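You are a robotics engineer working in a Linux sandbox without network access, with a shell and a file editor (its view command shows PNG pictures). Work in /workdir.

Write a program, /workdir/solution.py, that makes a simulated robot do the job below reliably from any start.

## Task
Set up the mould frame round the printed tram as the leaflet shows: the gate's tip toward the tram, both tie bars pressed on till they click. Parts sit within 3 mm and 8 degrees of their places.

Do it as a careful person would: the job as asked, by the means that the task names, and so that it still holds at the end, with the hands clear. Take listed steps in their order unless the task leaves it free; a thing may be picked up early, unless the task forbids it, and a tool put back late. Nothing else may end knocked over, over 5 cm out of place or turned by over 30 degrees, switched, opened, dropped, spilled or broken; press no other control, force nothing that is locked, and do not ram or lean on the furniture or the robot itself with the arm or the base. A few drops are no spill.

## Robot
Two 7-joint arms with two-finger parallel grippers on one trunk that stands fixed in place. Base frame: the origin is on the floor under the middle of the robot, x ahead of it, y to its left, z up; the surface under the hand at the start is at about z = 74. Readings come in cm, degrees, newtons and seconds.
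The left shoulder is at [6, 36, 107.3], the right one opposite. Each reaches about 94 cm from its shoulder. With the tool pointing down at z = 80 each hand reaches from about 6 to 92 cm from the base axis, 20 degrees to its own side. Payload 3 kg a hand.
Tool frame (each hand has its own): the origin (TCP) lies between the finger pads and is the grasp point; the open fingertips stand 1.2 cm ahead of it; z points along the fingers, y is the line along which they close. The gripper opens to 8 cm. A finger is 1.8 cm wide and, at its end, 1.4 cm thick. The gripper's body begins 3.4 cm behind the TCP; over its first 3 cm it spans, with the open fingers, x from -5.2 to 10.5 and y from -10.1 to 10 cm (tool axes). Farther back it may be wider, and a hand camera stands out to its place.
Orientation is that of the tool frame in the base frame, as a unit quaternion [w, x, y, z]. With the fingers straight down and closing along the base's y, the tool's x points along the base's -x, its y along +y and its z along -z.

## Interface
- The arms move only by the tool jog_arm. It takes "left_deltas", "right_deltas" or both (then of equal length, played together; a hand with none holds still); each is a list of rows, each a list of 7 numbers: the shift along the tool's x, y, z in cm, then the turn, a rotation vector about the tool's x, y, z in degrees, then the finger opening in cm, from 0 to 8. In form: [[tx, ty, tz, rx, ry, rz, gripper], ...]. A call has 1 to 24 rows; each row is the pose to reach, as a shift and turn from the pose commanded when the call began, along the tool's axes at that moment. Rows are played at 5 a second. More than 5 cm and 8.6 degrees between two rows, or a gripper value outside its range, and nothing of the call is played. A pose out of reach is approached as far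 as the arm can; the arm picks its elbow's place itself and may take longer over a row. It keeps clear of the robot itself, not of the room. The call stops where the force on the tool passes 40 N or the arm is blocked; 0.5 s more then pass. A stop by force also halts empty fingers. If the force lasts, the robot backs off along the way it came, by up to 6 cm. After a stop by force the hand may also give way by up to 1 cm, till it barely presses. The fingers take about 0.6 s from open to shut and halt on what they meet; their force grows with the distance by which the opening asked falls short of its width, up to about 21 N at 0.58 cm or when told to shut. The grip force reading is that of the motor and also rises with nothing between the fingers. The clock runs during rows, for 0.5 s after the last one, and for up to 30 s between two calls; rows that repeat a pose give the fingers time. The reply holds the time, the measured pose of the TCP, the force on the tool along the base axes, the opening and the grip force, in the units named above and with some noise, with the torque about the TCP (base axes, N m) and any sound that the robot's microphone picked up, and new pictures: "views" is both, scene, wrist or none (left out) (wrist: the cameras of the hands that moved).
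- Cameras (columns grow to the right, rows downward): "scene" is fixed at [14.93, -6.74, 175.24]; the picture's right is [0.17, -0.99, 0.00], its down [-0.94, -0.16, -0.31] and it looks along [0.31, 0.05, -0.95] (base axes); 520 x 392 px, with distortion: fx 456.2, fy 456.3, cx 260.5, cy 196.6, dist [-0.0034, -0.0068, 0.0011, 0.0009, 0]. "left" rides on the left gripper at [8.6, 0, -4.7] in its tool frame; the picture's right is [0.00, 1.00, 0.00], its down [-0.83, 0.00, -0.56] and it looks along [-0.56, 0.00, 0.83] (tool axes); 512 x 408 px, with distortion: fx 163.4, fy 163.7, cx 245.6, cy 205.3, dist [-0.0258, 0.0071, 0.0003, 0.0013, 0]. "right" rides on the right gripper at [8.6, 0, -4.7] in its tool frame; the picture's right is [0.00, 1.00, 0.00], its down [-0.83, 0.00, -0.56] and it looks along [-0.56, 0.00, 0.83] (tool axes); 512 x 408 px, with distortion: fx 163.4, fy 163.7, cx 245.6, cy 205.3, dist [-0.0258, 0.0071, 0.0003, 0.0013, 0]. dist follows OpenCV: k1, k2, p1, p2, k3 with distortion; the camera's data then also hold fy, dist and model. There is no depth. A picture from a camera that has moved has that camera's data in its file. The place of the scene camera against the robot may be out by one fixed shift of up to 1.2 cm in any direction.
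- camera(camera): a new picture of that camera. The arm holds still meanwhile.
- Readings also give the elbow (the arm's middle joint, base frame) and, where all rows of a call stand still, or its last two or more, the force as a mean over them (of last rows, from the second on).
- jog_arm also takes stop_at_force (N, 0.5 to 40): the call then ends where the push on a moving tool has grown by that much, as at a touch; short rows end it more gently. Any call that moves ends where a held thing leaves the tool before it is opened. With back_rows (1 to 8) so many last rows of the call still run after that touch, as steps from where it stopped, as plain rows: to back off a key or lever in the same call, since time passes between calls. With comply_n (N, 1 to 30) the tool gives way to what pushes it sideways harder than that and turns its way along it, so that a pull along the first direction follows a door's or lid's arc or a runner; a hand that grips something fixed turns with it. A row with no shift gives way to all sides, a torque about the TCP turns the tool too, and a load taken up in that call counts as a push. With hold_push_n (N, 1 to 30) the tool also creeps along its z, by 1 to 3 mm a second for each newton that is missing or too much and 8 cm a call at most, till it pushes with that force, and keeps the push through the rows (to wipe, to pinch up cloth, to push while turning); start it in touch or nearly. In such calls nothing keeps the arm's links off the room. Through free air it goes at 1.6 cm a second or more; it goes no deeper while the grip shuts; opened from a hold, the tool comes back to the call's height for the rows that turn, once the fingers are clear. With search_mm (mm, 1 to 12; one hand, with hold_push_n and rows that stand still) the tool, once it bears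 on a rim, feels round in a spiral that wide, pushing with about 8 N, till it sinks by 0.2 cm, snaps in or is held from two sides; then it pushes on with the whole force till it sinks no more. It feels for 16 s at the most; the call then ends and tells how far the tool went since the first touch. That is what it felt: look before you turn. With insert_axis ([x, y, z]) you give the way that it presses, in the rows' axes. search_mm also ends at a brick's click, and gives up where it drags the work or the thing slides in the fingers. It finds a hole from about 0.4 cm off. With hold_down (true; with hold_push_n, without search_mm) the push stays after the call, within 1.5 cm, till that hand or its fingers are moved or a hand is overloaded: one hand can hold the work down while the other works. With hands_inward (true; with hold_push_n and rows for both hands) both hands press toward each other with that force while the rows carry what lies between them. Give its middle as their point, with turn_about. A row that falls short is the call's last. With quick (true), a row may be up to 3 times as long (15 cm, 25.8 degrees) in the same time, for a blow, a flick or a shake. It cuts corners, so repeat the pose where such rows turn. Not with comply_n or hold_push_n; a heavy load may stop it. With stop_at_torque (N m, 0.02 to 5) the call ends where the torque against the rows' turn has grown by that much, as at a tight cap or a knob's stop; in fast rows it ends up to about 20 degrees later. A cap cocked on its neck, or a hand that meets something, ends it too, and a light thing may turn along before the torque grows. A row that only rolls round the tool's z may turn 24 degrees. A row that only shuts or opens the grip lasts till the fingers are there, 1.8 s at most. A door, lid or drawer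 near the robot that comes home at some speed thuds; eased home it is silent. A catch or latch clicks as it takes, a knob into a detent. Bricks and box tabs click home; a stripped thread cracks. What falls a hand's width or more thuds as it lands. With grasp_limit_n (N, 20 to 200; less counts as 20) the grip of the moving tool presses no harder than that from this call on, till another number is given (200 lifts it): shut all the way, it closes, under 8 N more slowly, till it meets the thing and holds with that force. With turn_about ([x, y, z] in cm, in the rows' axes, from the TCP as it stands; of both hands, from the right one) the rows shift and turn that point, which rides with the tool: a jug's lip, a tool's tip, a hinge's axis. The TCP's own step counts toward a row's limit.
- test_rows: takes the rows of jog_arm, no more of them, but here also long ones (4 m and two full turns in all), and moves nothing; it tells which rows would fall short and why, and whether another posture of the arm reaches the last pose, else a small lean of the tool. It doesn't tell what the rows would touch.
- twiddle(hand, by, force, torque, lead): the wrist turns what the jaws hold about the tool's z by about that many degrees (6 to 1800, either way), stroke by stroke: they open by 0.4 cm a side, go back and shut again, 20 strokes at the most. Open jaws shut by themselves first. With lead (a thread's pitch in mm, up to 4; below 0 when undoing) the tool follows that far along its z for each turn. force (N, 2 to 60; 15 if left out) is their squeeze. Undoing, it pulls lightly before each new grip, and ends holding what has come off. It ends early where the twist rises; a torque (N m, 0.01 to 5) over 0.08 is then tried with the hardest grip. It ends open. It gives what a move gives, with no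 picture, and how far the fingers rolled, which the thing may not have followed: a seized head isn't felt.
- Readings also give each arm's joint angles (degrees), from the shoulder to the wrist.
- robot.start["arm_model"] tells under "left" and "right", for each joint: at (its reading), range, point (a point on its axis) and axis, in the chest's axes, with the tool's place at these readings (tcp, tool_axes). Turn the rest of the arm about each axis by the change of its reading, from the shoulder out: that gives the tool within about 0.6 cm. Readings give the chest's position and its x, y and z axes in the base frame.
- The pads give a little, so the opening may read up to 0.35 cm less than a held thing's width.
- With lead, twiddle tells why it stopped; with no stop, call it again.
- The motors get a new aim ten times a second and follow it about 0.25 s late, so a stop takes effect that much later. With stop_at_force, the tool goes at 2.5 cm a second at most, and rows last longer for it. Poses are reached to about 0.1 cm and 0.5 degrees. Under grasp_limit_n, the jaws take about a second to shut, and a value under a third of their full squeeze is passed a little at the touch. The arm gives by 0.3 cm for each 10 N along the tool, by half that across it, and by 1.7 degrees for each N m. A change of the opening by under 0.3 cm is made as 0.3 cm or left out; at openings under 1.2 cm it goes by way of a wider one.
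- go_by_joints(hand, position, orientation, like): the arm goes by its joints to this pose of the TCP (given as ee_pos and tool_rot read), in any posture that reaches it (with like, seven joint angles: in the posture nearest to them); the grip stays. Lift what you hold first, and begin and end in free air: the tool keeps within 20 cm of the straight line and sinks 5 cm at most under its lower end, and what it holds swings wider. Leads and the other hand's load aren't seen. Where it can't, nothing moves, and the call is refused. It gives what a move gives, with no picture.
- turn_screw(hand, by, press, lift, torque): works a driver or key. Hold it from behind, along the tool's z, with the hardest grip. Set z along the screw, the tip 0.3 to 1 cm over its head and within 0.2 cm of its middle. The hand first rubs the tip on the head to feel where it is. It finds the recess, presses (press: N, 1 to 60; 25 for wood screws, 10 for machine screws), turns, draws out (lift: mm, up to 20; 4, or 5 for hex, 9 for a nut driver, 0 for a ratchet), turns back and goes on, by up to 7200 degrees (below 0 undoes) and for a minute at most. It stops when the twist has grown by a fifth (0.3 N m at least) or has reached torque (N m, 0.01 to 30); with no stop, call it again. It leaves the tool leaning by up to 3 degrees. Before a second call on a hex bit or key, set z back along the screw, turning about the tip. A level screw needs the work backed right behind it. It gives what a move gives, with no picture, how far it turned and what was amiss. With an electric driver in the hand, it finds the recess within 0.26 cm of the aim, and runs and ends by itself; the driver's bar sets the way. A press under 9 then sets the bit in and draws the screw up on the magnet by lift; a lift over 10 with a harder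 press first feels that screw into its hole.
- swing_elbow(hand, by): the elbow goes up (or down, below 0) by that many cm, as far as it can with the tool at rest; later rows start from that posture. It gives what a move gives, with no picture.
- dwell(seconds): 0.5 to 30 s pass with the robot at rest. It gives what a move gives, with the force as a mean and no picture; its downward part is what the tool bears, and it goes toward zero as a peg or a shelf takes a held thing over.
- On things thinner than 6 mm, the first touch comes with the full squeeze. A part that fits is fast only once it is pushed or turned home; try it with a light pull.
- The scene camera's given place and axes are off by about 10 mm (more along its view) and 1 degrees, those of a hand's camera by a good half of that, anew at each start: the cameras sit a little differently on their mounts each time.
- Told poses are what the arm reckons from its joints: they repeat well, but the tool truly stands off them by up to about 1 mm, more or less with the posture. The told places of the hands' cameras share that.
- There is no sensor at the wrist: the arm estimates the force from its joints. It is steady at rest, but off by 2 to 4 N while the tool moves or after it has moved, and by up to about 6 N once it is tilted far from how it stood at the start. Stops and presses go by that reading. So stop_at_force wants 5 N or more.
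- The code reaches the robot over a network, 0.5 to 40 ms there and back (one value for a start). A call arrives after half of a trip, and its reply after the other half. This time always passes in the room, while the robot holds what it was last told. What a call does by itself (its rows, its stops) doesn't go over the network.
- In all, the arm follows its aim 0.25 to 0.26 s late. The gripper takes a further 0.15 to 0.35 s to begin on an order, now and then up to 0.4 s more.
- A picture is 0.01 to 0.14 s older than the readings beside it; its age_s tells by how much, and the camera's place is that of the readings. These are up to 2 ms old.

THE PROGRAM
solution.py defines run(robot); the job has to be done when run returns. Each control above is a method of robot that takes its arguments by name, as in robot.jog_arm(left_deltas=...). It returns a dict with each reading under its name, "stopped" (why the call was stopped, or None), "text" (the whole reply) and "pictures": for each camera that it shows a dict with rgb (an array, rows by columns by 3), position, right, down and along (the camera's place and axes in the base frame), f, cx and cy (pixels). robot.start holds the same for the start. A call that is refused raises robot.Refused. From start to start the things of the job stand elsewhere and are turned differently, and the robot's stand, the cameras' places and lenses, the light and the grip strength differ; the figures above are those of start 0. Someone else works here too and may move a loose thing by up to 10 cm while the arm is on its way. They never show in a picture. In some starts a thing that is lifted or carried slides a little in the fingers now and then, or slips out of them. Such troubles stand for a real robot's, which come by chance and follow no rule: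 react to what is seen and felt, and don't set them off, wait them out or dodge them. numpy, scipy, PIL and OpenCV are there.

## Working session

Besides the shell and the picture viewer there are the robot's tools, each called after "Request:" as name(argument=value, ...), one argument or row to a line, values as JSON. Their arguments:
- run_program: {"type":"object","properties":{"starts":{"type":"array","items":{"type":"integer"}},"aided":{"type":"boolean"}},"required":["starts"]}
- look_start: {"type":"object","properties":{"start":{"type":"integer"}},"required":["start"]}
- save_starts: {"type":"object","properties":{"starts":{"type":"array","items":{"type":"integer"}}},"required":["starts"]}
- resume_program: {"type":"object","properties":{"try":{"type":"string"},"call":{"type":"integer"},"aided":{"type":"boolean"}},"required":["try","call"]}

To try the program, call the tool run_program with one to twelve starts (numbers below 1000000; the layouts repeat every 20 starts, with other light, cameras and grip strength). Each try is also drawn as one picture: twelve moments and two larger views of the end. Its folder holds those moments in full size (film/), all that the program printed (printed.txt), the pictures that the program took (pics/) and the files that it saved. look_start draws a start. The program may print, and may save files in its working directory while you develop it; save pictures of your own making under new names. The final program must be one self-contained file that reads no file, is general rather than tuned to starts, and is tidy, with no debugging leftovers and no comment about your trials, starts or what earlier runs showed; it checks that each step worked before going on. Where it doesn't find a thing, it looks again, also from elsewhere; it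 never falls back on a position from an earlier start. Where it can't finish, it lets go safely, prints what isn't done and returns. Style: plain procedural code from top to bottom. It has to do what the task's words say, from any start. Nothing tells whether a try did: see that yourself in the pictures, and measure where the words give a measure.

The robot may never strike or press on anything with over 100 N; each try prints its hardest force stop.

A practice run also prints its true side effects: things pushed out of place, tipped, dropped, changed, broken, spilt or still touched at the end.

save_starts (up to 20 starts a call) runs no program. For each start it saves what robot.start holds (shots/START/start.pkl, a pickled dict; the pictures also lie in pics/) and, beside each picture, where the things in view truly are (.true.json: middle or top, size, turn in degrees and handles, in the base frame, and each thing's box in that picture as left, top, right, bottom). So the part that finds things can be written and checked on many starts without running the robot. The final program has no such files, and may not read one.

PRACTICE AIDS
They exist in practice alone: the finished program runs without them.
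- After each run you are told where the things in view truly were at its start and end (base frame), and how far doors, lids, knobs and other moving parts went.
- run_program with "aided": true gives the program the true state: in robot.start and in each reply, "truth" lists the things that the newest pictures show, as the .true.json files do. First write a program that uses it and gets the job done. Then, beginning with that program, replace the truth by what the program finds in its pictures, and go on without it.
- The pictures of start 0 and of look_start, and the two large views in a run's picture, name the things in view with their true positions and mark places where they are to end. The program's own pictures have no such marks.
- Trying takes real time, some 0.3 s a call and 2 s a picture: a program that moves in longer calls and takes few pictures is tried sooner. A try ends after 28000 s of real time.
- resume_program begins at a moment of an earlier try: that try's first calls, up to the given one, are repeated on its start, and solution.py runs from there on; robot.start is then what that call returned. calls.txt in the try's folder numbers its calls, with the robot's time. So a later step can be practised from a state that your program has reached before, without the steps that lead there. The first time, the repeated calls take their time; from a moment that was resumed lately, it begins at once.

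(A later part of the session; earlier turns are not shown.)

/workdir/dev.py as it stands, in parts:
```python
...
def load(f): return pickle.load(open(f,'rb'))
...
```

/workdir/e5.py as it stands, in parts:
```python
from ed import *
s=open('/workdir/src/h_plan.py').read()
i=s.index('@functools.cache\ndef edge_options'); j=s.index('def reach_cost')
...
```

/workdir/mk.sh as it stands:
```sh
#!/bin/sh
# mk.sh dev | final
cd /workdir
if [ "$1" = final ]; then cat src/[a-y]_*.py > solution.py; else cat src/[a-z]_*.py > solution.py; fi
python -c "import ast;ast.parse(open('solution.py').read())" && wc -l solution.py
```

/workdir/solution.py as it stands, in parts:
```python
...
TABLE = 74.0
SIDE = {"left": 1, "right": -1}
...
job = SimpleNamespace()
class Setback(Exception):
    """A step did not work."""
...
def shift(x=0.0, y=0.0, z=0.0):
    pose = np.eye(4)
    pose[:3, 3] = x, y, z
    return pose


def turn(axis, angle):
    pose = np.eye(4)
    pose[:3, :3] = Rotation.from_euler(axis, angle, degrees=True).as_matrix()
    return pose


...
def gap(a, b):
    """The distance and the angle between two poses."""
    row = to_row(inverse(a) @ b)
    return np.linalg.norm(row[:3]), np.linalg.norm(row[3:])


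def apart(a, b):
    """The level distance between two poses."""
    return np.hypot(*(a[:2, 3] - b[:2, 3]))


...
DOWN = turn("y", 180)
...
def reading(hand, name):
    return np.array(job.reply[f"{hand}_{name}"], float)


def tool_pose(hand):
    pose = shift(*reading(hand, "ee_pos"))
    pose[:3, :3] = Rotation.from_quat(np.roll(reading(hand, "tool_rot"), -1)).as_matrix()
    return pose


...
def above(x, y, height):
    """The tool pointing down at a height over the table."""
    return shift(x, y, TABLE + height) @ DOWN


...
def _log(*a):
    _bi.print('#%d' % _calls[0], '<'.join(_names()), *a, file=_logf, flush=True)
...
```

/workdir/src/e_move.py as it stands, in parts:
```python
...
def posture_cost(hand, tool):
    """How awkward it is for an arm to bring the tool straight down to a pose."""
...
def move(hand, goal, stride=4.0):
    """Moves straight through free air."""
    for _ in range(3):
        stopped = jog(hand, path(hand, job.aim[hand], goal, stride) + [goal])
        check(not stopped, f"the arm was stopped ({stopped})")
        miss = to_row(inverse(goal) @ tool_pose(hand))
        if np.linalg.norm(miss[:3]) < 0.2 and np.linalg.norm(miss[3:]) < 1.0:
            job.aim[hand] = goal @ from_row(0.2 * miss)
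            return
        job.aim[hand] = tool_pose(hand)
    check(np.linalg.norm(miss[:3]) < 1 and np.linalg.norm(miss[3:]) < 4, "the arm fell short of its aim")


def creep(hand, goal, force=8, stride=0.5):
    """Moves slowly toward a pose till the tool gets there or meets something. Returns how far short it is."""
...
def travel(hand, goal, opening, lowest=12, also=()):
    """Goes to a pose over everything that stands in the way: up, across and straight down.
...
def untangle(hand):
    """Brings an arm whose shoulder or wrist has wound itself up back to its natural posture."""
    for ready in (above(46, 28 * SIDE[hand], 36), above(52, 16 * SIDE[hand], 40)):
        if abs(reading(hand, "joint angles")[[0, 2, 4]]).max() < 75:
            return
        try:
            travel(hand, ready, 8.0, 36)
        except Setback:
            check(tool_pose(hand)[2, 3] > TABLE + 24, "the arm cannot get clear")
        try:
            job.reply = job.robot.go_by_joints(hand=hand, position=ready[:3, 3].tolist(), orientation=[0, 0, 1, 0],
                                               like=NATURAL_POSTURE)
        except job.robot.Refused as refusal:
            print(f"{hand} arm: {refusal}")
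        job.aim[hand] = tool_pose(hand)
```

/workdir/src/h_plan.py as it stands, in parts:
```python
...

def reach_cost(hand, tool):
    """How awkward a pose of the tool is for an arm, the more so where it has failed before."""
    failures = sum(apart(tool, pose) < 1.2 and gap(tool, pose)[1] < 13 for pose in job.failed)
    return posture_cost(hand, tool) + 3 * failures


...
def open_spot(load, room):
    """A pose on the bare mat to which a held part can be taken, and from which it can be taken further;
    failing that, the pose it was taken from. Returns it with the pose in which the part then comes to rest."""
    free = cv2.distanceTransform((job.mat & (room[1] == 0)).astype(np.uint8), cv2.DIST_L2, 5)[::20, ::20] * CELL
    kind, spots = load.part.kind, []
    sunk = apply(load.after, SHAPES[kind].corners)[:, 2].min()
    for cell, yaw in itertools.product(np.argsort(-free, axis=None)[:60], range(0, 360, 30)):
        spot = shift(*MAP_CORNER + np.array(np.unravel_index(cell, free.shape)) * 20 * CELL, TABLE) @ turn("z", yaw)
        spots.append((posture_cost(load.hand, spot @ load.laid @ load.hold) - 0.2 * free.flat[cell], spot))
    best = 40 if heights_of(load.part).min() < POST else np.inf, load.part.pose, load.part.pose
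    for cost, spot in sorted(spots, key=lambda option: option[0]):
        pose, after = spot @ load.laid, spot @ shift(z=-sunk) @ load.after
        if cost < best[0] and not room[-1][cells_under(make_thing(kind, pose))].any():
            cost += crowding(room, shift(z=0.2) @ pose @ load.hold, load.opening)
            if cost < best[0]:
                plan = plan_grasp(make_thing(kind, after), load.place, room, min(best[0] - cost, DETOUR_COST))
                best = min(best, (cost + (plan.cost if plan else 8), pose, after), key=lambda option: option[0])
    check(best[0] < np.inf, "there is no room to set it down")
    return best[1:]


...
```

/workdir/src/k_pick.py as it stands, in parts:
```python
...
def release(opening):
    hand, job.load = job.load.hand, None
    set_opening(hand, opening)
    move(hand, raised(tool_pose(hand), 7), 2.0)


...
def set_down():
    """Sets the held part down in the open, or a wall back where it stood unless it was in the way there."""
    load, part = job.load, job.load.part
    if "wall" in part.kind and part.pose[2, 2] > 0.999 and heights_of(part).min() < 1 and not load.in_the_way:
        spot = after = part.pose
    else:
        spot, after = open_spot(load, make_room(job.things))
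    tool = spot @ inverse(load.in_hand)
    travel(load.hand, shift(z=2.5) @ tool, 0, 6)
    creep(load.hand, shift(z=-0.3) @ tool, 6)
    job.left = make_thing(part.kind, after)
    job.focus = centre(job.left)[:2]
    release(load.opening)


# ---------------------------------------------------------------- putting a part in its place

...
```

```bash
cd /workdir; tail -3 runs/038_start230/solution.py; cp -r src src_old38; python - <<'E'
def sub(f,a,b):
    s=open(f).read(); assert s.count(a)==1,(f,a,s.count(a)); open(f,'w').write(s.replace(a,b))
sub('src/e_move.py','''            travel(hand, ready, 8.0, 36)
''','''            travel(hand, ready, 0 if job.load and job.load.hand == hand else 8.0, 36)
''')
sub('src/k_pick.py','''    travel(load.hand, shift(z=2.5) @ tool, 0, 6)
    creep(load.hand, shift(z=-0.3) @ tool, 6)
''','''    try:
        travel(load.hand, shift(z=2.5) @ tool, 0, 6)
    except Setback:
        job.failed.append(tool)
        untangle(load.hand)
        raise
    creep(load.hand, shift(z=-0.3) @ tool, 6)
''')
sub('src/h_plan.py','''spots.append((posture_cost(load.hand, spot @ load.laid @ load.hold) - 0.2 * free.flat[cell], spot))''','''spots.append((reach_cost(load.hand, spot @ load.laid @ load.hold, 6) - 0.2 * free.flat[cell], spot))''')
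sub('src/h_plan.py','''def reach_cost(hand, tool):
    """How awkward a pose of the tool is for an arm, the more so where it has failed before."""
    failures = sum(apart(tool, pose) < 1.2 and gap(tool, pose)[1] < 13 for pose in job.failed)
''','''def reach_cost(hand, tool, radius=1.2):
    """How awkward a pose of the tool is for an arm, the more so where it has failed before."""
    failures = sum(apart(tool, pose) < radius and gap(tool, pose)[1] < 11 * radius for pose in job.failed)
''')
sub('src/y_run.py','''    for _ in range(3):
        try:
            if job.load:
                set_down()
            for hand''','''    for attempt in range(4):
        try:
            if job.load and attempt < 2:
                set_down()
            elif job.load:  # straight down from where it is, till it touches
                tool = job.aim[job.load.hand]
                creep(job.load.hand, shift(z=TABLE - tool[2, 3]) @ tool, 6)
                release(job.load.opening)
            for hand''')
E
cat hooks/drop.py; cat src/g_survey.py
```

```text
    return kind in _SKIP or _fill2(kind, place)
_ROWS = (1, 12)
_DROP={'long wall':2,'short wall':2}; _ROWS=(1,11)

# ======== drop hook (development only)
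_rng = np.random.default_rng(int(abs(1000 * np.sin(_tm.time()))))
_dropped = {}
_DROP = {'bed': 1, 'cone': 3, 'tram': 1, 'gate': 1, 'long wall': 2, 'short wall': 2, 'tie bar': 2}
_jog2 = jog
def jog(hand, poses, **o):
    load = job.load
    if load and load.hand == hand and not o and getattr(load, 'goal', None) is not None:
        kind = load.part.kind
        if not hasattr(load, 'rows'):
            want = _dropped.get(kind, 0) < _DROP.get(kind, 0) and job.__dict__.get('fresh', True)
            load.rows = int(_rng.integers(*_ROWS)) if want else 10 ** 6
        if load.rows < len(poses):
            k = load.rows; batch = poses[:k + 3][:22]
            rows = [[*map(float, to_row(inverse(job.aim[hand]) @ p)), 0.0 if i < k else min(load.width + 2, 8.0)] for i, p in enumerate(batch)]
            job.reply = job.robot.jog_arm(**{f"{hand}_deltas": rows})
            job.aim[hand] = batch[-1]; job.opening[hand] = 8.0
            _dropped[kind] = _dropped.get(kind, 0) + 1; job.fresh = False
            job.load, job.focus = None, tool_pose(hand)[:2, 3]
            _log('DROP', kind, _show(tool_pose(hand)))
            raise Setback("it slipped out of the fingers")
        load.rows -= len(poses)
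    return _jog2(hand, poses, **o)
_fill = fill
def fill(kind, place):
    job.fresh = True
    return _fill(kind, place)
_fill1 = fill
def fill(kind, place):
    ok = _fill1(kind, place)
    if not ok:
        _log('PRINT', 'GAVE UP', kind)
        if job.load: withdraw()
    return ok or kind in ('cone', 'tram', 'gate', 'tie bar')
_SKIP = ()
_fill2 = fill
def fill(kind, place):
    return kind in _SKIP or _fill2(kind, place)
_ROWS = (1, 12)
# ---------------------------------------------------------------- looking round

def view_from(hand, pose):
    travel(hand, pose, 8.0, pose[2, 3] - TABLE)
    return take_view(hand)


def side_view(hand, thing, angles=(90, -90, 60, -60, 120, -120)):
    """A picture of a thing from across its length, which shows its ends and its height."""
    room, options = make_room(job.things), []
    for angle, back, height in itertools.product(angles, (5, 0), (14, 20)):
        pose = upright(shift(*centre(thing) - thing.pose[:3, 3]) @ thing.pose @ turn("z", 90))
        pose = pose @ turn("z", angle - 90) @ shift(-back) @ DOWN
        pose[2, 3] = max(centre(thing)[2] - 4, TABLE) + height
        cost = 0.02 * abs(abs(angle) - 90) - 0.1 * back + 0.1 * height + 0.003 * gap(job.aim[hand], pose)[1]
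        options.append((cost + posture_cost(hand, pose) + crowding(room, shift(z=-1) @ pose, 8), pose))
    cost, pose = min(options, key=lambda option: option[0])
    check(cost < np.inf, "it cannot be seen from the side")
    return view_from(hand, pose)


def views_round(thing, distance=2, heights=(10, 13, 16, 20)):
    """Close pictures of a thing from as many as four sides, with the tool about so far short of it."""
    room, spot, views = make_room(job.things + [thing]), centre(thing), []
    hand = "left" if spot[1] > 0 else "right"
    middle, roll = heading(hand, shift(*spot) @ DOWN)
    for angle in (-125, -40, 40, 125):
        options = []
        for swing, back, height in itertools.product((0, 20, -20), (0, -5, 5), heights):
            pose = shift(*spot[:2], max(spot[2] - 1, TABLE) + height) @ turn("z", middle - roll + angle + swing)
            pose = pose @ shift(-distance - back) @ DOWN
            cost = 0.02 * abs(swing) + 0.2 * abs(back) + 0.2 * height + posture_cost(hand, pose)
            options.append((cost + 3 * crowding(room, shift(z=-1) @ pose, 8), pose))
        cost, pose = min(options, key=lambda option: option[0])
        if cost < 8:
            travel(hand, pose, 8.0, max(pose[2, 3] - TABLE, 8), [thing])
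            views.append(take_view(hand))
    return views


def sweep(hand, nearer):
    """Pictures from high up over this hand's half of the table."""
    inner = {"left": 8, "right": -2}[hand]
    stations = [(44, inner + 12 * SIDE[hand], 28)]
    stations += [(54 + 6 * (i % 2), inner + (24 - 6 * i) * SIDE[hand], 30) for i in range(5)]
    return [view_from(hand, above(x - nearer, y, height)) for x, y, height in stations]


def find_base(views):
    """Finds the base and, roughly, how the camera of these views sits on its hand."""
    hand, results = views[0].hand, []
    job.mount[hand] = np.eye(4)
    for pose in footprint_peaks("base", np.eye(4), views, [], (58, 0), 40, 6):
        for angle in (0, 180):
            job.mount[hand] = np.eye(4)
            base = make_thing("base", pose @ turn("z", angle))
            base.pose, support = fit(base, views, [], (1, 1, 0, 0, 0, 5), (8, 6, 4, 3, 2, 1.5), None, (0.5,) * 6)
            arrow = apply(base.pose, np.array([[[9.25, 0, PLATE]]]))
            red = max(sample(colour_map(view, "gate"), project(view, arrow))[0, 0] for view in views)
            results.append((support + 0.1 * red, base, job.mount[hand]))
    score, base, job.mount[hand] = max(results, key=lambda result: result[0], default=(0, None, np.eye(4)))
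    check(score > 0.55, "the base is not to be seen")
    return base


def circle(hand, base):
    """Pictures of the base from the sides that the wrist can turn to."""
    views = []
    sides = [base.pose @ turn("z", angle) @ DOWN for angle in (0, 90, 180, 270)]
    for side in sorted(sides, key=lambda pose: heading(hand, pose)[1] * -SIDE[hand]):
        for back, height in ((0, 11.5), (6, 15)):
            pose = shift(z=height) @ side @ shift(-back)
            if abs(heading(hand, pose)[1]) < 150 and posture_cost(hand, pose) < np.inf:
                move(hand, pose)
                views.append(take_view(hand))
    return views


def calibrate(hand, base, views, high_views):
    """Learns from views of the base, taken from several sides, how the camera truly sits on the hand.
    The high views leave open how far the camera and the base are both shifted, so such shifts are tried."""
    rough_pose, rough_mount, told = base.pose, job.mount[hand], high_views[0].told
    for offset in sorted(itertools.product((0, 0.7, -0.7, 1.4, -1.4), repeat=2), key=np.linalg.norm):
        base.pose, job.mount[hand] = shift(*offset) @ rough_pose, inverse(told) @ shift(*offset) @ told @ rough_mount
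        for reaches in ((12, 10, 8, 6, 4, 3), (3, 2, 2, 1.5, 1.5)):
            base.pose, _ = fit(base, views + high_views[::2], [], (1, 1, 0, 0, 0, 2), reaches, None, (0.7,) * 6)
            for view in views + high_views:
                view.area = open_area(view)
        if min(fit(base, [view], [], (0,) * 6, (1.5,))[1] for view in views) > 0.5:
            job.base[hand] = base.pose
            return
    raise Setback("the base does not look as it should")


def loose(kind):
    return [thing for thing in job.things if thing.kind == kind and thing.place is None]


def besides(part):
    return [thing for thing in job.things if thing is not part]


def missing(kind):
    return len(PLACES[kind]) - sum(thing.kind == kind for thing in job.things)


def survey(nearer):
    """Learns where the base, the parts and the obstacles are."""
    views, points = [], []
    for hand in ("right", "left"):
        high = sweep(hand, nearer)
        base = find_base(high)
        calibrate(hand, base, circle(hand, base), high)
        views += high
        points += [stereo_points(high[i], [high[i - 1], high[i + 1]]) for i in range(2, len(high) - 1)]
    job.things = [base, *find_rack(views, [base], (58, 0), 42)]
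    for kind in SMALL_PARTS:
        job.things += find(kind, views, job.things, (58, 0), 42, missing(kind))
    job.surroundings, job.mat = map_surroundings(np.vstack(points), views, job.things)


def refit(thing, views, slack=1):
    """Sharpens the pose of a thing, whose height and slant are well known unless there is more slack.
    Returns how well the views show it there."""
    others = besides(thing)
    trial = make_thing(thing.kind, thing.pose)
    free = thing.kind != "cone" or abs(thing.pose[2, 2]) < 0.9
    trial.pose, _ = fit(trial, views, others, (0.5, 0.5, 0.05 * slack, 0.3 * slack, 0.3 * slack, 5 * free), (6, 4, 3))
    trial.pose, support = fit(trial, views, others, (0.2, 0.2, 0.05, 0.5, 0.5, 2 * free), (2, 1.5, 1.5))
    score = support * colour_match(trial, views, others)
    if score > FAINT:
        thing.pose = trial.pose
    return score


def locate(kind, views, middle, extent):
    """Looks closely where a missing part was left or seems to be, and adds it to the known things if it is there."""
    guesses = [job.left] if job.left and job.left.kind == kind else []
    if "wall" not in kind:
        guesses += find(kind, views, job.things, middle, extent, 1, 2 * CLEAR)
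    guesses += [make_thing(kind, pose) for pose in cloud_poses(kind, views, job.things, middle, extent, 30)]
    guesses += [job.taken] if job.taken and job.taken.kind == kind else []
    tried = []
    for guess in guesses:
        fresh = all(np.linalg.norm(centre(guess) - centre(other)) > 3 for other in tried)
        if fresh and (len(tried) < 3 or guess is job.taken):
            tried.append(guess)
            close = views_round(guess)
            part = find_lying(guess, close, job.things) if len(close) > 1 else None
            twins = [thing for thing in job.things if thing.kind == kind]
            if part and part.score > 0.45 and not any(overlap(part, twin) for twin in twins):
                if "wall" in kind and part.pose[2, 2] < 0.8:
                    part.pose = right_way_up(part, views_round(part, -6, (3.5, 5, 8, 11)) + close, job.things)
                job.things.append(part)
                return True
    return False


def look_again(points):
    """Takes new pictures round some points and brings what is known of the loose things there up to date."""
    views = []
    for x, y in points:
        hand = "left" if y > 0 else "right"
        untangle(hand)
        views += [view_from(hand, above(np.clip(x + dx, 36, 66), np.clip(y + dy, -42, 42), 26))
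                  for dx, dy in ((-4, -8), (8, 0), (-4, 8))]
    middle = np.mean(points, axis=0)
    extent = 16 + abs(points - middle).max()
    for thing in job.things[1:]:
        near, before = abs(thing.pose[:2, 3] - middle).max() < extent, thing.pose
        if near and thing.place is None and refit(thing, views) <= FAINT:
            job.things = besides(thing)
        elif apart(before, thing.pose) < 0.3:
            thing.pose = before
    rack = loose("block") + [wall for wall in loose("long wall") + loose("short wall") if rest_of(wall.pose) == 0]
    if not loose("block") or missing("long wall") or missing("short wall"):
        others = [thing for thing in job.things if not any(thing is piece for piece in rack)]
        found = find_rack(views, others, middle, extent + 6)
        if len(found) > len(rack):
            job.things = others + found
    for kind in PLACES:
        while missing(kind) > 0 and locate(kind, views, middle, extent + 4):
            job.left = job.taken = None
```

```bash
cd /workdir; ./mk.sh dev; cat >> solution.py <<'E'

_pick0 = pick
_seen_kinds = set()
def pick(plan):
    _pick0(plan)
    if plan.part.kind not in _seen_kinds and plan.part.kind in ('bed', 'tram', 'long wall', 'short wall', 'tie bar'):
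        _seen_kinds.add(plan.part.kind)
        hand = plan.hand
        ready = above(46, 28 * SIDE[hand], 36)
        travel(hand, ready, 0, 36)
        job.reply = job.robot.go_by_joints(hand=hand, position=ready[:3, 3].tolist(), orientation=[0, 0, 1, 0], like=[140, -45, -115, 130, -60, 40, -20])
        job.aim[hand] = tool_pose(hand)
        _log('WOUND', reading(hand, 'joint angles'), reading(hand, 'grip_width'))
        if plan.part.kind in ('bed', 'long wall'):
            untangle(hand)
        else:
            global open_spot
            real = open_spot
            def far(load, room):
                global open_spot
                open_spot = real
                s = shift(43, -30 * SIDE[hand], TABLE + 25)
                return s @ turn('z', 120) @ DOWN @ load.in_hand, s
            open_spot = far
            plan.in_the_way = True
            if plan.part.kind == 'short wall': plan.in_the_way = False; open_spot = real
            raise Setback('forced')
E
echo ok
```

```text
2064 solution.py
ok
```

Request:
run_program(
  starts=[241],
  aided=true,
)

```text
start 241: the program ran to its end; ended at 885 s after 547 calls; force stops 0; side effects: none; picture: runs/039_start241/film.png
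truly, at the start (base frame, cm): parting bed middle [39.7, 8.8, 75.1], turned 15.0 degrees; printed tram middle [58.5, -16.5, 75.1], turned -91.0 degrees; pouring gate middle [39.1, -14.6, 74.9], turned -40.0 degrees; locating cone middle [69.2, -2.9, 74.8], turned -120.0 degrees; locating cone middle [54.3, -18.5, 74.8], turned -7.0 degrees; locating cone middle [42.0, -3.9, 74.8], turned 21.0 degrees; long mould wall middle [61.4, 26.8, 77.3], turned -123.0 degrees; long mould wall middle [57.6, 29.3, 77.3], turned -123.0 degrees; short mould wall middle [53.7, 31.8, 77.3], turned -123.0 degrees; short mould wall middle [49.8, 34.3, 77.3], turned -123.0 degrees; tie bar middle [40.2, 20.6, 74.6], turned 126.0 degrees; tie bar middle [58.9, -7.0, 74.6], turned 166.0 degrees; slotted block middle [55.6, 30.6, 74.9], turned -123.0 degrees; green plug middle [55.2, 50.7, 74.7], turned -90.0 degrees; dust filter middle [51.8, -25.5, 75.0], turned 90.0 degrees; green lead middle [43.6, 54.0, 74.3]
truly, at the end (base frame, cm): parting bed middle [52.8, 10.0, 76.3], turned -90.0 degrees; printed tram middle [52.8, 10.6, 77.4], turned -90.0 degrees; pouring gate middle [52.7, 5.9, 77.2], turned -89.0 degrees; locating cone middle [54.7, 7.2, 77.6], turned -164.0 degrees; locating cone middle [54.6, 14.7, 77.6], turned 16.0 degrees; long mould wall middle [56.0, 10.0, 77.7], turned -90.0 degrees; long mould wall middle [49.7, 10.0, 77.7], turned -90.0 degrees; short mould wall middle [52.8, 2.8, 77.7], turned -180.0 degrees; short mould wall middle [52.8, 17.2, 77.7], turned 0.0 degrees; tie bar middle [52.8, 2.8, 81.1], turned -90.0 degrees; tie bar middle [52.8, 17.2, 81.1], turned -90.0 degrees; filter chassis middle [51.8, -47.0, 75.0], turned -90.0 degrees
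tram: forced
tram: the arm fell short of its aim
short wall: forced
tie bar: forced
The mould frame is set up.
```

```bash
cd /workdir; grep -n -A14 "WOUND" runs/039_start241/log.txt | grep "WOUND\|UNTANGLE\|PRINT\|OPEN_SPOT\|at its end\|release" | cut -c1-200
```

```text
37:#66 fill<run WOUND [ 70.3 -42.2 -49.7 138.6 -31.9  74.4  38.8] 5.67
38-#66 pick<fill UNTANGLE l [ 70. -42. -50. 139. -32.  74.  39.] 
47-#76 set_opening<release jog l  (52.79 10.01 76.68|89.8 t5.6) miss [ 0.   -0.01  0.  ] F [ 0.  -1.1  1.3] w6.39  
148:#167 fill<run WOUND [ 70.  -42.1 -49.5 138.7 -32.2  74.4  38.8] 1.92
149-#167 fill<run PRINT tram: forced
150-#169 move<travel jog l  (43.92 -11.61 104.34|16.6 t0.3) miss [ 0.92 18.39  2.84] F [1.  1.  0.5] w1.92  ['left hand out of reach, approached as far as the arm can: row 2 (row 2: joint 1 at its end
151-#170 move<travel jog l  (43.93 -11.57 104.36|16.6 t0.5) miss [ 0.93 18.43  2.86] F [0.4 1.  0.5] w1.92  ['left hand out of reach, approached as far as the arm can: row 1 (row 1: joint 1 at its end
152-#171 move<travel jog l  (43.93 -11.57 104.36|16.6 t0.5) miss [ 0.93 18.43  2.86] F [0.4 1.  0.5] w1.92  ['left hand out of reach, approached as far as the arm can: row 1 (row 1: joint 1 at its end
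153-#175 set_down<fill UNTANGLE l [ 11. -26.   0. 141.  -0.  65.  11.] 
154-#175 fill<run PRINT tram: the arm fell short of its aim
155-#175 set_down<fill OPEN_SPOT (43.00 -7.00 74.00|90.0 t0.0) 
157-#179 set_opening<release jog l  (43.03 -6.23 76.18|90.1 t20.2) miss [ 0.    0.   -0.01] F [ 0.  -0.8  0.5] w3.41  
158-#180 look_again<fill UNTANGLE r [-34. -37.  -7. 148.  -5.  68. -38.] 
234:#260 fill<run WOUND [ 70.  -42.3 -49.5 138.8 -32.1  74.2  38.7] 0.34
235-#260 pick<fill UNTANGLE l [ 70. -42. -50. 139. -32.  74.  39.] 
247-#273 set_opening<release jog l  (55.94 9.84 80.19|90.0 t0.2) miss [0.   0.01 0.  ] F [-0.7 -1.4  1.9] w1.33  
291:#320 fill<run WOUND [ 70.1 -42.4 -49.5 138.8 -32.2  74.3  38.8] 0.34
292-#320 fill<run PRINT short wall: forced
294-#324 set_opening<release jog l  (49.83 34.19 79.42|-122.9 t0.4) miss [0. 0. 0.] F [-0.7 -1.1  1. ] w1.83  
295-#328 look_again<fill UNTANGLE l [ 11. -26.   0. 141.  -0.  65.  12.] 
372:#400 fill<run WOUND [ 70.2 -42.4 -49.6 138.8 -32.4  74.2  39. ] 1.74
373-#400 fill<run PRINT tie bar: forced
375-#404 set_opening<release jog r  (43.07 29.99 98.78|-60.4 t0.1) miss [ 0.07 -0.01  0.08] F [ 0.4  0.5 -0.4] w3.22  ['heard: thud']
376-#405 look_again<fill UNTANGLE l [-34. -37.  -8. 149.  -5.  68. -38.] 
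386-#424 fill<run UNTANGLE l [-30. -41.  37. 146.  25.  70.  62.] 
```

```bash
cd /workdir; ./mk.sh final; awk 'length>120' solution.py; python -m pyflakes solution.py 2>&1 | head; cat src/b_see.py src/c_find.py
```

```text
1957 solution.py
python3.13: No module named pyflakes
# ---------------------------------------------------------------- pictures

def make_view(hand, picture, tool, opening):
    """A hand camera's picture, white-balanced on the gripper's grey body."""
    image = picture["rgb"].astype(np.float32)
    grey = np.median(image[375:400, 60:450].reshape(-1, 3), axis=0)
    image *= grey.mean() / grey
    image *= 130 / np.percentile(image[:300].mean(2), 65)
    axes = np.c_[picture["right"], picture["down"], picture["along"]]
    told = shift(*picture["position"])
    told[:3, :3] = Rotation.from_matrix(axes).as_matrix()
    lens = (picture["f"], picture["fy"], picture["cx"] - 0.5, picture["cy"] - 0.5, *picture["dist"])
    return SimpleNamespace(hand=hand, image=image, told=told, lens=lens, tool=tool, opening=opening, colours={})


def camera_pose(view):
    return view.told @ job.mount[view.hand]


def project(view, points):
    """The pixels of points; those that are not in front of the camera land far outside."""
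    fx, fy, cx, cy, k1, k2, p1, p2, k3 = view.lens
    local = apply(inverse(camera_pose(view)), points)
    ahead = local[..., 2] > 0.33 * np.linalg.norm(local, axis=-1)
    depth = np.where(ahead, local[..., 2], 1e3)
    x, y = local[..., 0] / depth, local[..., 1] / depth
    r = x * x + y * y
    gain = 1 + r * (k1 + r * (k2 + r * k3))
    pixels = np.stack([fx * (x * gain + 2 * p1 * x * y + p2 * (r + 2 * x * x)) + cx,
                       fy * (y * gain + p1 * (r + 2 * y * y) + 2 * p2 * x * y) + cy], -1)
    pixels[~ahead] = -1e4
    return pixels


def sample(image, pixels, how=cv2.INTER_LINEAR):
    pixels = pixels.astype(np.float32)
    return cv2.remap(image, pixels[..., 0], pixels[..., 1], how)


def silhouette(view, solids, pose):
    mask = np.zeros(view.image.shape[:2], np.uint8)
    for solid in solids:
        pixels = project(view, apply(pose, solid))
        pixels = pixels[pixels[:, 0] > -5e3]
        if len(pixels) > 2:
            cv2.fillConvexPoly(mask, cv2.convexHull((pixels * 16).astype(np.int32)), 255, cv2.LINE_AA, 4)
    return mask > 200


def open_area(view):
    """The pixels that the hand itself does not cover."""
    fingers = silhouette(view, finger_solids(view.opening), view.tool)
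    body = project(view, apply(view.tool, np.array([[2.2, 0, -3.4]])))[0, 1]
    area = cv2.dilate(fingers.astype(np.uint8), np.ones((3, 3), np.uint8)) == 0
    area[int(body) - 3:] = area[:3] = area[:, :3] = area[:, -3:] = False
    return area.astype(np.uint8)


def hidden(points, eye, things):
    """Which of the points lie behind one of the things, seen from the eye."""
    result = np.zeros(len(points), bool)
    for thing in things:
        local = apply(inverse(thing.pose), points)
        rays = apply(inverse(thing.pose), eye) - local
        shape = SHAPES[thing.kind]
        near = np.flatnonzero(np.linalg.norm(np.cross(shape.middle - local, unit(rays)), axis=1) < shape.radius)
        for faces in shape.planes if len(near) else ():
            height = local[near] @ faces[:, :3].T + faces[:, 3] + 0.005
            slope = rays[near] @ faces[:, :3].T
            crossing = -height / np.where(abs(slope) < 1e-9, 1e-9, slope)
            enter = np.where(slope <= -1e-9, crossing, 0).max(1)
            leave = np.where(slope > -1e-9, crossing, 1).min(1)
            result[near] |= leave > enter + 1e-5
    return result


def make_thing(kind, pose):
    return SimpleNamespace(kind=kind, pose=pose, place=None)


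def visible_edges(view, thing, others):
    """Points on the edges of a thing that show in a view, and the edges' directions."""
    eye = camera_pose(view)[:3, 3]
    edges = SHAPES[thing.kind].edges
    rays = unit(apply(inverse(thing.pose), eye) - edges[:, 0])
    a, b = (rays * edges[:, 2]).sum(1), (rays * edges[:, 3]).sum(1)
    sharp = (edges[:, 2] * edges[:, 3]).sum(1) < 0.8
    edges = edges[(a * b < 0) | (sharp & (np.minimum(a, b) > 0.15))]
    points = apply(thing.pose, edges[:, 0])
    shown = sample(view.area, project(view, points)[None], cv2.INTER_NEAREST)[0] > 0
    edges, points = edges[shown], points[shown]
    shown = ~hidden(points, eye, [thing, *others])
    return points[shown], edges[shown, 1] @ thing.pose[:3, :3].T


def match_edges(view, thing, others, reach):
    """For each visible edge point: the pixels to the nearest edge in the picture, their change
    for each cm that the point moves, and how clear that edge is."""
    points, along = visible_edges(view, thing, others)
    pixels = project(view, points)
    change = np.stack([project(view, points + 0.01 * axis) - pixels for axis in np.eye(3)], -1) / 0.01
    tangent = (change @ along[..., None])[..., 0]
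    long_enough = np.linalg.norm(tangent, axis=1) > 0.25 * np.linalg.norm(change, axis=(1, 2))
    points, pixels, change, tangent = (a[long_enough] for a in (points, pixels, change, tangent))
    if not len(points):
        return points, np.zeros(0), points, np.zeros(0)
    tangent = unit(tangent)
    normal = tangent[:, ::-1] * [-1, 1]
    steps = np.arange(-reach - 1, reach + 1.01, 0.5)
    lines = pixels[:, None] + steps[:, None] * normal[:, None]
    profile = sum(sample(view.image, lines + k * tangent[:, None], cv2.INTER_CUBIC) for k in (-1, 0, 1)) / 3
    contrast = np.linalg.norm(profile[:, 2:] - profile[:, :-2], axis=2)
    before, peak, after = contrast[:, :-2], contrast[:, 1:-1], contrast[:, 2:]
    merit = (peak >= before) * (peak > after) * peak * np.exp(-(steps[2:-2] / reach) ** 2)
    best = np.arange(len(points)), merit.argmax(1)
    curve = np.minimum(before[best] - 2 * peak[best] + after[best], -1e-6)
    offset = steps[2:-2][best[1]] + np.clip(0.25 * (before[best] - after[best]) / curve, -0.5, 0.5)
    clarity = np.clip((peak[best] - 4) / 16, 0, 1) * (merit[best] > 0)
    return points, offset, (normal[:, None] @ change)[:, 0], clarity


def motion_rows(points, slopes, frame):
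    """How the pixels change when the points make a small shift and turn about a frame."""
    local, slopes = apply(inverse(frame), points), slopes @ frame[:3, :3]
    return np.c_[slopes, np.radians(np.cross(local, slopes))]


def fit(thing, views, others, spread, reaches, frame=None, mount_spread=(0,) * 6):
    """Lays the edges of a thing on those in the views. Spread is how far its pose may be off about
    the frame, mount_spread how far the camera's may be. Returns the pose and the share of edges found."""
    frame = shift(*thing.pose[:3, 3]) if frame is None else frame
    stiffness = 1 / np.maximum(np.r_[spread, mount_spread], 1e-4) ** 2
    total, pose, support = np.zeros(12), thing.pose, 0.0
    for reach in reaches:
        rows, offsets, clarities = [], [], []
        for view in views:
            points, offset, slopes, clarity = match_edges(view, make_thing(thing.kind, pose), others, reach)
            rows.append(np.c_[motion_rows(points, slopes, frame), -motion_rows(points, slopes, camera_pose(view))])
            offsets.append(offset)
            clarities.append(clarity)
        rows, offsets, clarities = np.vstack(rows), np.concatenate(offsets), np.concatenate(clarities)
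        if len(rows) < 8:
            return thing.pose, 0.0
        step = np.zeros(12)
        for scale in (0.6, 0.4, 0.3, 0.2, 0.2, 0.2):
            weights = clarities / (1 + ((offsets - rows @ step) / (scale * reach)) ** 2)
            step = np.linalg.solve(rows.T @ (rows * weights[:, None]) + np.diag(stiffness),
                                   rows.T @ (weights * offsets) - stiffness * total)
        total += step
        pose = frame @ from_row(total[:6]) @ inverse(frame) @ thing.pose
        if any(mount_spread):
            job.mount[views[0].hand] = job.mount[views[0].hand] @ from_row(step[6:])
        support = np.mean(np.sqrt(clarities) * (abs(offsets - rows @ step) < 0.8))
    return pose, support


# ---------------------------------------------------------------- finding things

COLOURS = {  # hue from and to, saturation from and to, brightness from and to
    "base": (195, 245, 0.14, 0.6, 0, 999),
    "mat": (30, 60, 0.085, 0.27, 55, 999),
    "block": (25, 40, 0.28, 0.58, 40, 999),
    "long wall": (190, 255, 0.15, 0.8, 50, 999),
    "short wall": (190, 255, 0.15, 0.8, 50, 999),
    "lying wall": (200, 230, 0.33, 0.8, 90, 999),
    "bed": (11, 26, 0.42, 1.1, 25, 999),
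    "tram": (138, 180, 0.2, 0.62, 25, 999),
    "gate": (-15, 10.5, 0.42, 1.1, 25, 999),
    "cone": (37, 58, 0.45, 1.1, 35, 999),
    "tie bar": (-360, 360, -1, 0.3, -99, 76),
}
FAINT, CLEAR = 0.12, 0.25  # scores from which a thing counts as still there, and as newly found


def colour_map(view, kind):
    """How well each pixel matches the colour of a kind of thing, from 0 to 1."""
    if kind not in view.colours:
        hue0, hue1, pale, rich, dark, bright = COLOURS[kind]
        hue, saturation, value = cv2.split(cv2.cvtColor(cv2.GaussianBlur(view.image, (0, 0), 0.6), cv2.COLOR_RGB2HSV))
        hue = abs((hue - (hue0 + hue1) / 2 + 180) % 360 - 180)
        margins = [((hue1 - hue0) / 2 - hue) / 6, (saturation - pale) / 0.1, (rich - saturation) / 0.1,
                   (value - dark) / 16, (bright - value) / 16]
        view.colours[kind] = np.clip(0.5 + np.min(margins, axis=0), 0, 1)
    return view.colours[kind]


def colour_at(kind, grid, views, others):
    """How well a grid of points matches a colour, over the views that show them, near ones first."""
    seen, evidence = 1e-12, 0.0
    for view in views:
        area = view.area.copy()
        for thing in others:
            area[silhouette(view, SHAPES[thing.kind].solids, thing.pose)] = 0
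        pixels = project(view, grid)
        weight = sample(area, pixels, cv2.INTER_NEAREST) / ((grid - camera_pose(view)[:3, 3]) ** 2).sum(-1) ** 2
        seen, evidence = seen + weight, evidence + weight * sample(colour_map(view, kind), pixels)
    return (evidence / seen).astype(np.float32)


def footprint_peaks(kind, rest, views, others, middle, extent, count):
    """The poses near a point at which the footprint of a thing, resting so, best fills its colour."""
    cell, corners = 0.25, apply(rest, SHAPES[kind].corners)
    steps = np.arange(-extent, extent + cell, cell)
    height = min(corners[:, 2].max() / 2, 1.2)
    grid = np.stack(np.meshgrid(middle[0] + steps, middle[1] + steps, [TABLE + height]), -1)[:, :, 0]
    evidence = colour_at(kind, grid, views, others)
    radius = int(np.hypot(corners[:, 0], corners[:, 1]).max() / cell) + 8
    yaws = np.arange(0, 360, 7.5)
    scores = []
    for yaw in yaws:
        inner = np.zeros((2 * radius + 1,) * 2, np.uint8)
        outline = apply(turn("z", yaw), corners)[:, :2] / cell + radius
        cv2.fillConvexPoly(inner, cv2.convexHull((outline * 16).astype(np.int32)), 1, cv2.LINE_8, 4)
        distance = cv2.distanceTransform(1 - inner, cv2.DIST_L2, 3) * cell
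        ring = (distance > 0.4) & (distance < 1.6)
        kernel = inner / inner.sum() - ring / ring.sum()
        scores.append(cv2.filter2D(evidence, -1, kernel, borderType=cv2.BORDER_CONSTANT))
    best, which = np.max(scores, axis=0), np.argmax(scores, axis=0)
    peaks = np.argwhere((best == ndimage.maximum_filter(best, 7)) & (best > 0.22))
    peaks = sorted(map(tuple, peaks), key=lambda cell_index: -best[cell_index])[:count]
    return [shift(*grid[at][:2], TABLE) @ turn("z", yaws[which[at]]) @ rest for at in peaks]


def colour_match(thing, views, others):
    """How much more of its colour shows on a thing than round it."""
    skin = SHAPES[thing.kind].skin
    if "wall" in thing.kind and abs(thing.pose[2, 1]) < 0.5:  # a standing wall shows its blue best along its top
        up, shape = RESTS[rest_of(thing.pose)][2, :3], SHAPES[thing.kind]
        skin = np.where(up.round(), shape.middle + up * (shape.high - shape.middle - 0.2), skin * [1, 0, 1])
    points = apply(thing.pose, 0.75 * skin[::len(skin) // 150 + 1] + 0.25 * skin.mean(0))
    inside, outside = [], []
    for view in views:
        pixels, eye = project(view, points)[None], camera_pose(view)[:3, 3]
        shown = (sample(view.area, pixels, cv2.INTER_NEAREST)[0] > 0) & ~hidden(points, eye, others)
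        if not shown.any():
            continue
        outline = silhouette(view, SHAPES[thing.kind].solids, thing.pose).astype(np.uint8)
        ring = cv2.dilate(outline, np.ones((11, 11), np.uint8)) > cv2.dilate(outline, np.ones((5, 5), np.uint8))
        for other in others:
            ring &= ~silhouette(view, SHAPES[other.kind].solids, other.pose)
        inside.append((sample(colour_map(view, thing.kind), pixels)[0][shown].mean(), shown.mean() * outline.sum()))
        outside.append(colour_map(view, thing.kind)[ring & (view.area > 0)])
    if sum(weight for _, weight in inside) < 12:
        return 0.0
    matches, weights = zip(*inside)
    return np.average(matches, weights=weights) - np.concatenate([[0], *outside]).mean()


def spun(thing, angle):
    """The pose of a thing when it is turned on the spot."""
    shape = SHAPES[thing.kind]
    middle = shift(*apply(thing.pose, shape.skin.mean(0)))
    return middle @ turn("z", angle) @ inverse(middle) @ thing.pose


def best_fit(kind, pose, views, others):
    """Fits a thing from a rough pose, trying the ways round that look alike. Returns it with a score."""
    results = []
    for angle in {"bed": (0, 180), "gate": range(0, 360, 60)}.get(kind, (0,)):
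        thing = make_thing(kind, spun(make_thing(kind, pose), angle))
        thing.pose, _ = fit(thing, views, others, (1, 1, 0, 0, 0, 15), (5, 4, 3, 2))
        thing.pose, support = fit(thing, views, others, (0.3, 0.3, 0.1, 0.5, 0.5, 5), (2, 1.5))
        thing.score = support * colour_match(thing, views, others)
        results.append(thing)
    return max(results, key=lambda thing: thing.score)


def overlap(a, b):
    """Whether two things claim the same room."""
    shape = SHAPES[b.kind]
    local = apply(inverse(b.pose) @ a.pose, SHAPES[a.kind].skin)
    return np.mean(np.all((local > shape.low - 0.2) & (local < shape.high + 0.2), axis=1)) > 0.3


def find(kind, views, others, middle, extent, count, least=CLEAR):
    """The things of a kind that the views show near a point, best first."""
    found = [best_fit(kind, pose, views, others)
             for pose in footprint_peaks(kind, np.eye(4), views, others, middle, extent, count + 4)]
    kept = []
    for thing in sorted(found, key=lambda thing: -thing.score):
        if thing.score > least and not any(overlap(thing, other) for other in kept + others):
            kept.append(thing)
    return kept[:count]


def walls_in(block, views, others):
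    """The walls that stand in the slots of the block."""
    slots = [shift(z=TABLE + BLOCK_FLOOR - block.pose[2, 3]) @ upright(block.pose) @ shift(0, y) for y in BLOCK_SLOTS]
    walls = [make_thing("short wall", pose) for pose in slots]
    for _ in range(2):
        for slot, pose in enumerate(slots):
            rest = [wall for wall in walls[:slot] + walls[slot + 1:] if wall]
            options = [make_thing(kind, pose) for kind in ("long wall", "short wall")]
            for wall in options:
                wall.pose, support = fit(wall, views, [block, *rest, *others], (0.5, 0.2, 0, 0, 0, 1), (4, 3, 2, 1.5),
                                         wall.pose)
                wall.score = support * colour_match(wall, views, [block, *rest, *others])
            best = max(options, key=lambda wall: wall.score)
            walls[slot] = best if best.score > FAINT else None
    return [wall for wall in walls if wall]


def find_rack(views, others, middle, extent):
    """The slotted block and the walls in it. The walls hide the block's ends, so their tops are lined up too."""
    offsets = np.arange(-3.5, 3.5, 0.1)
    tops = np.array([[[x, y + offset, BLOCK_FLOOR + WALL] for x in range(-2, 3) for y in BLOCK_SLOTS]
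                     for offset in offsets])
    racks = []
    for block in find("block", views, others, middle, extent, 10, FAINT):
        blue = colour_at("short wall", apply(block.pose, tops), views, others).mean(1)
        if blue.max() < 0.15:
            racks.append([block])
            continue
        lined_up = best_fit("block", block.pose @ shift(0, offsets[blue.argmax()]), views, others)
        racks += [[option, *walls_in(option, views, others)] for option in (block, lined_up)]
    rack = max(racks, key=lambda rack: sum(thing.score for thing in rack), default=[])
    return rack if sum(thing.score for thing in rack) > 0.45 else []
```

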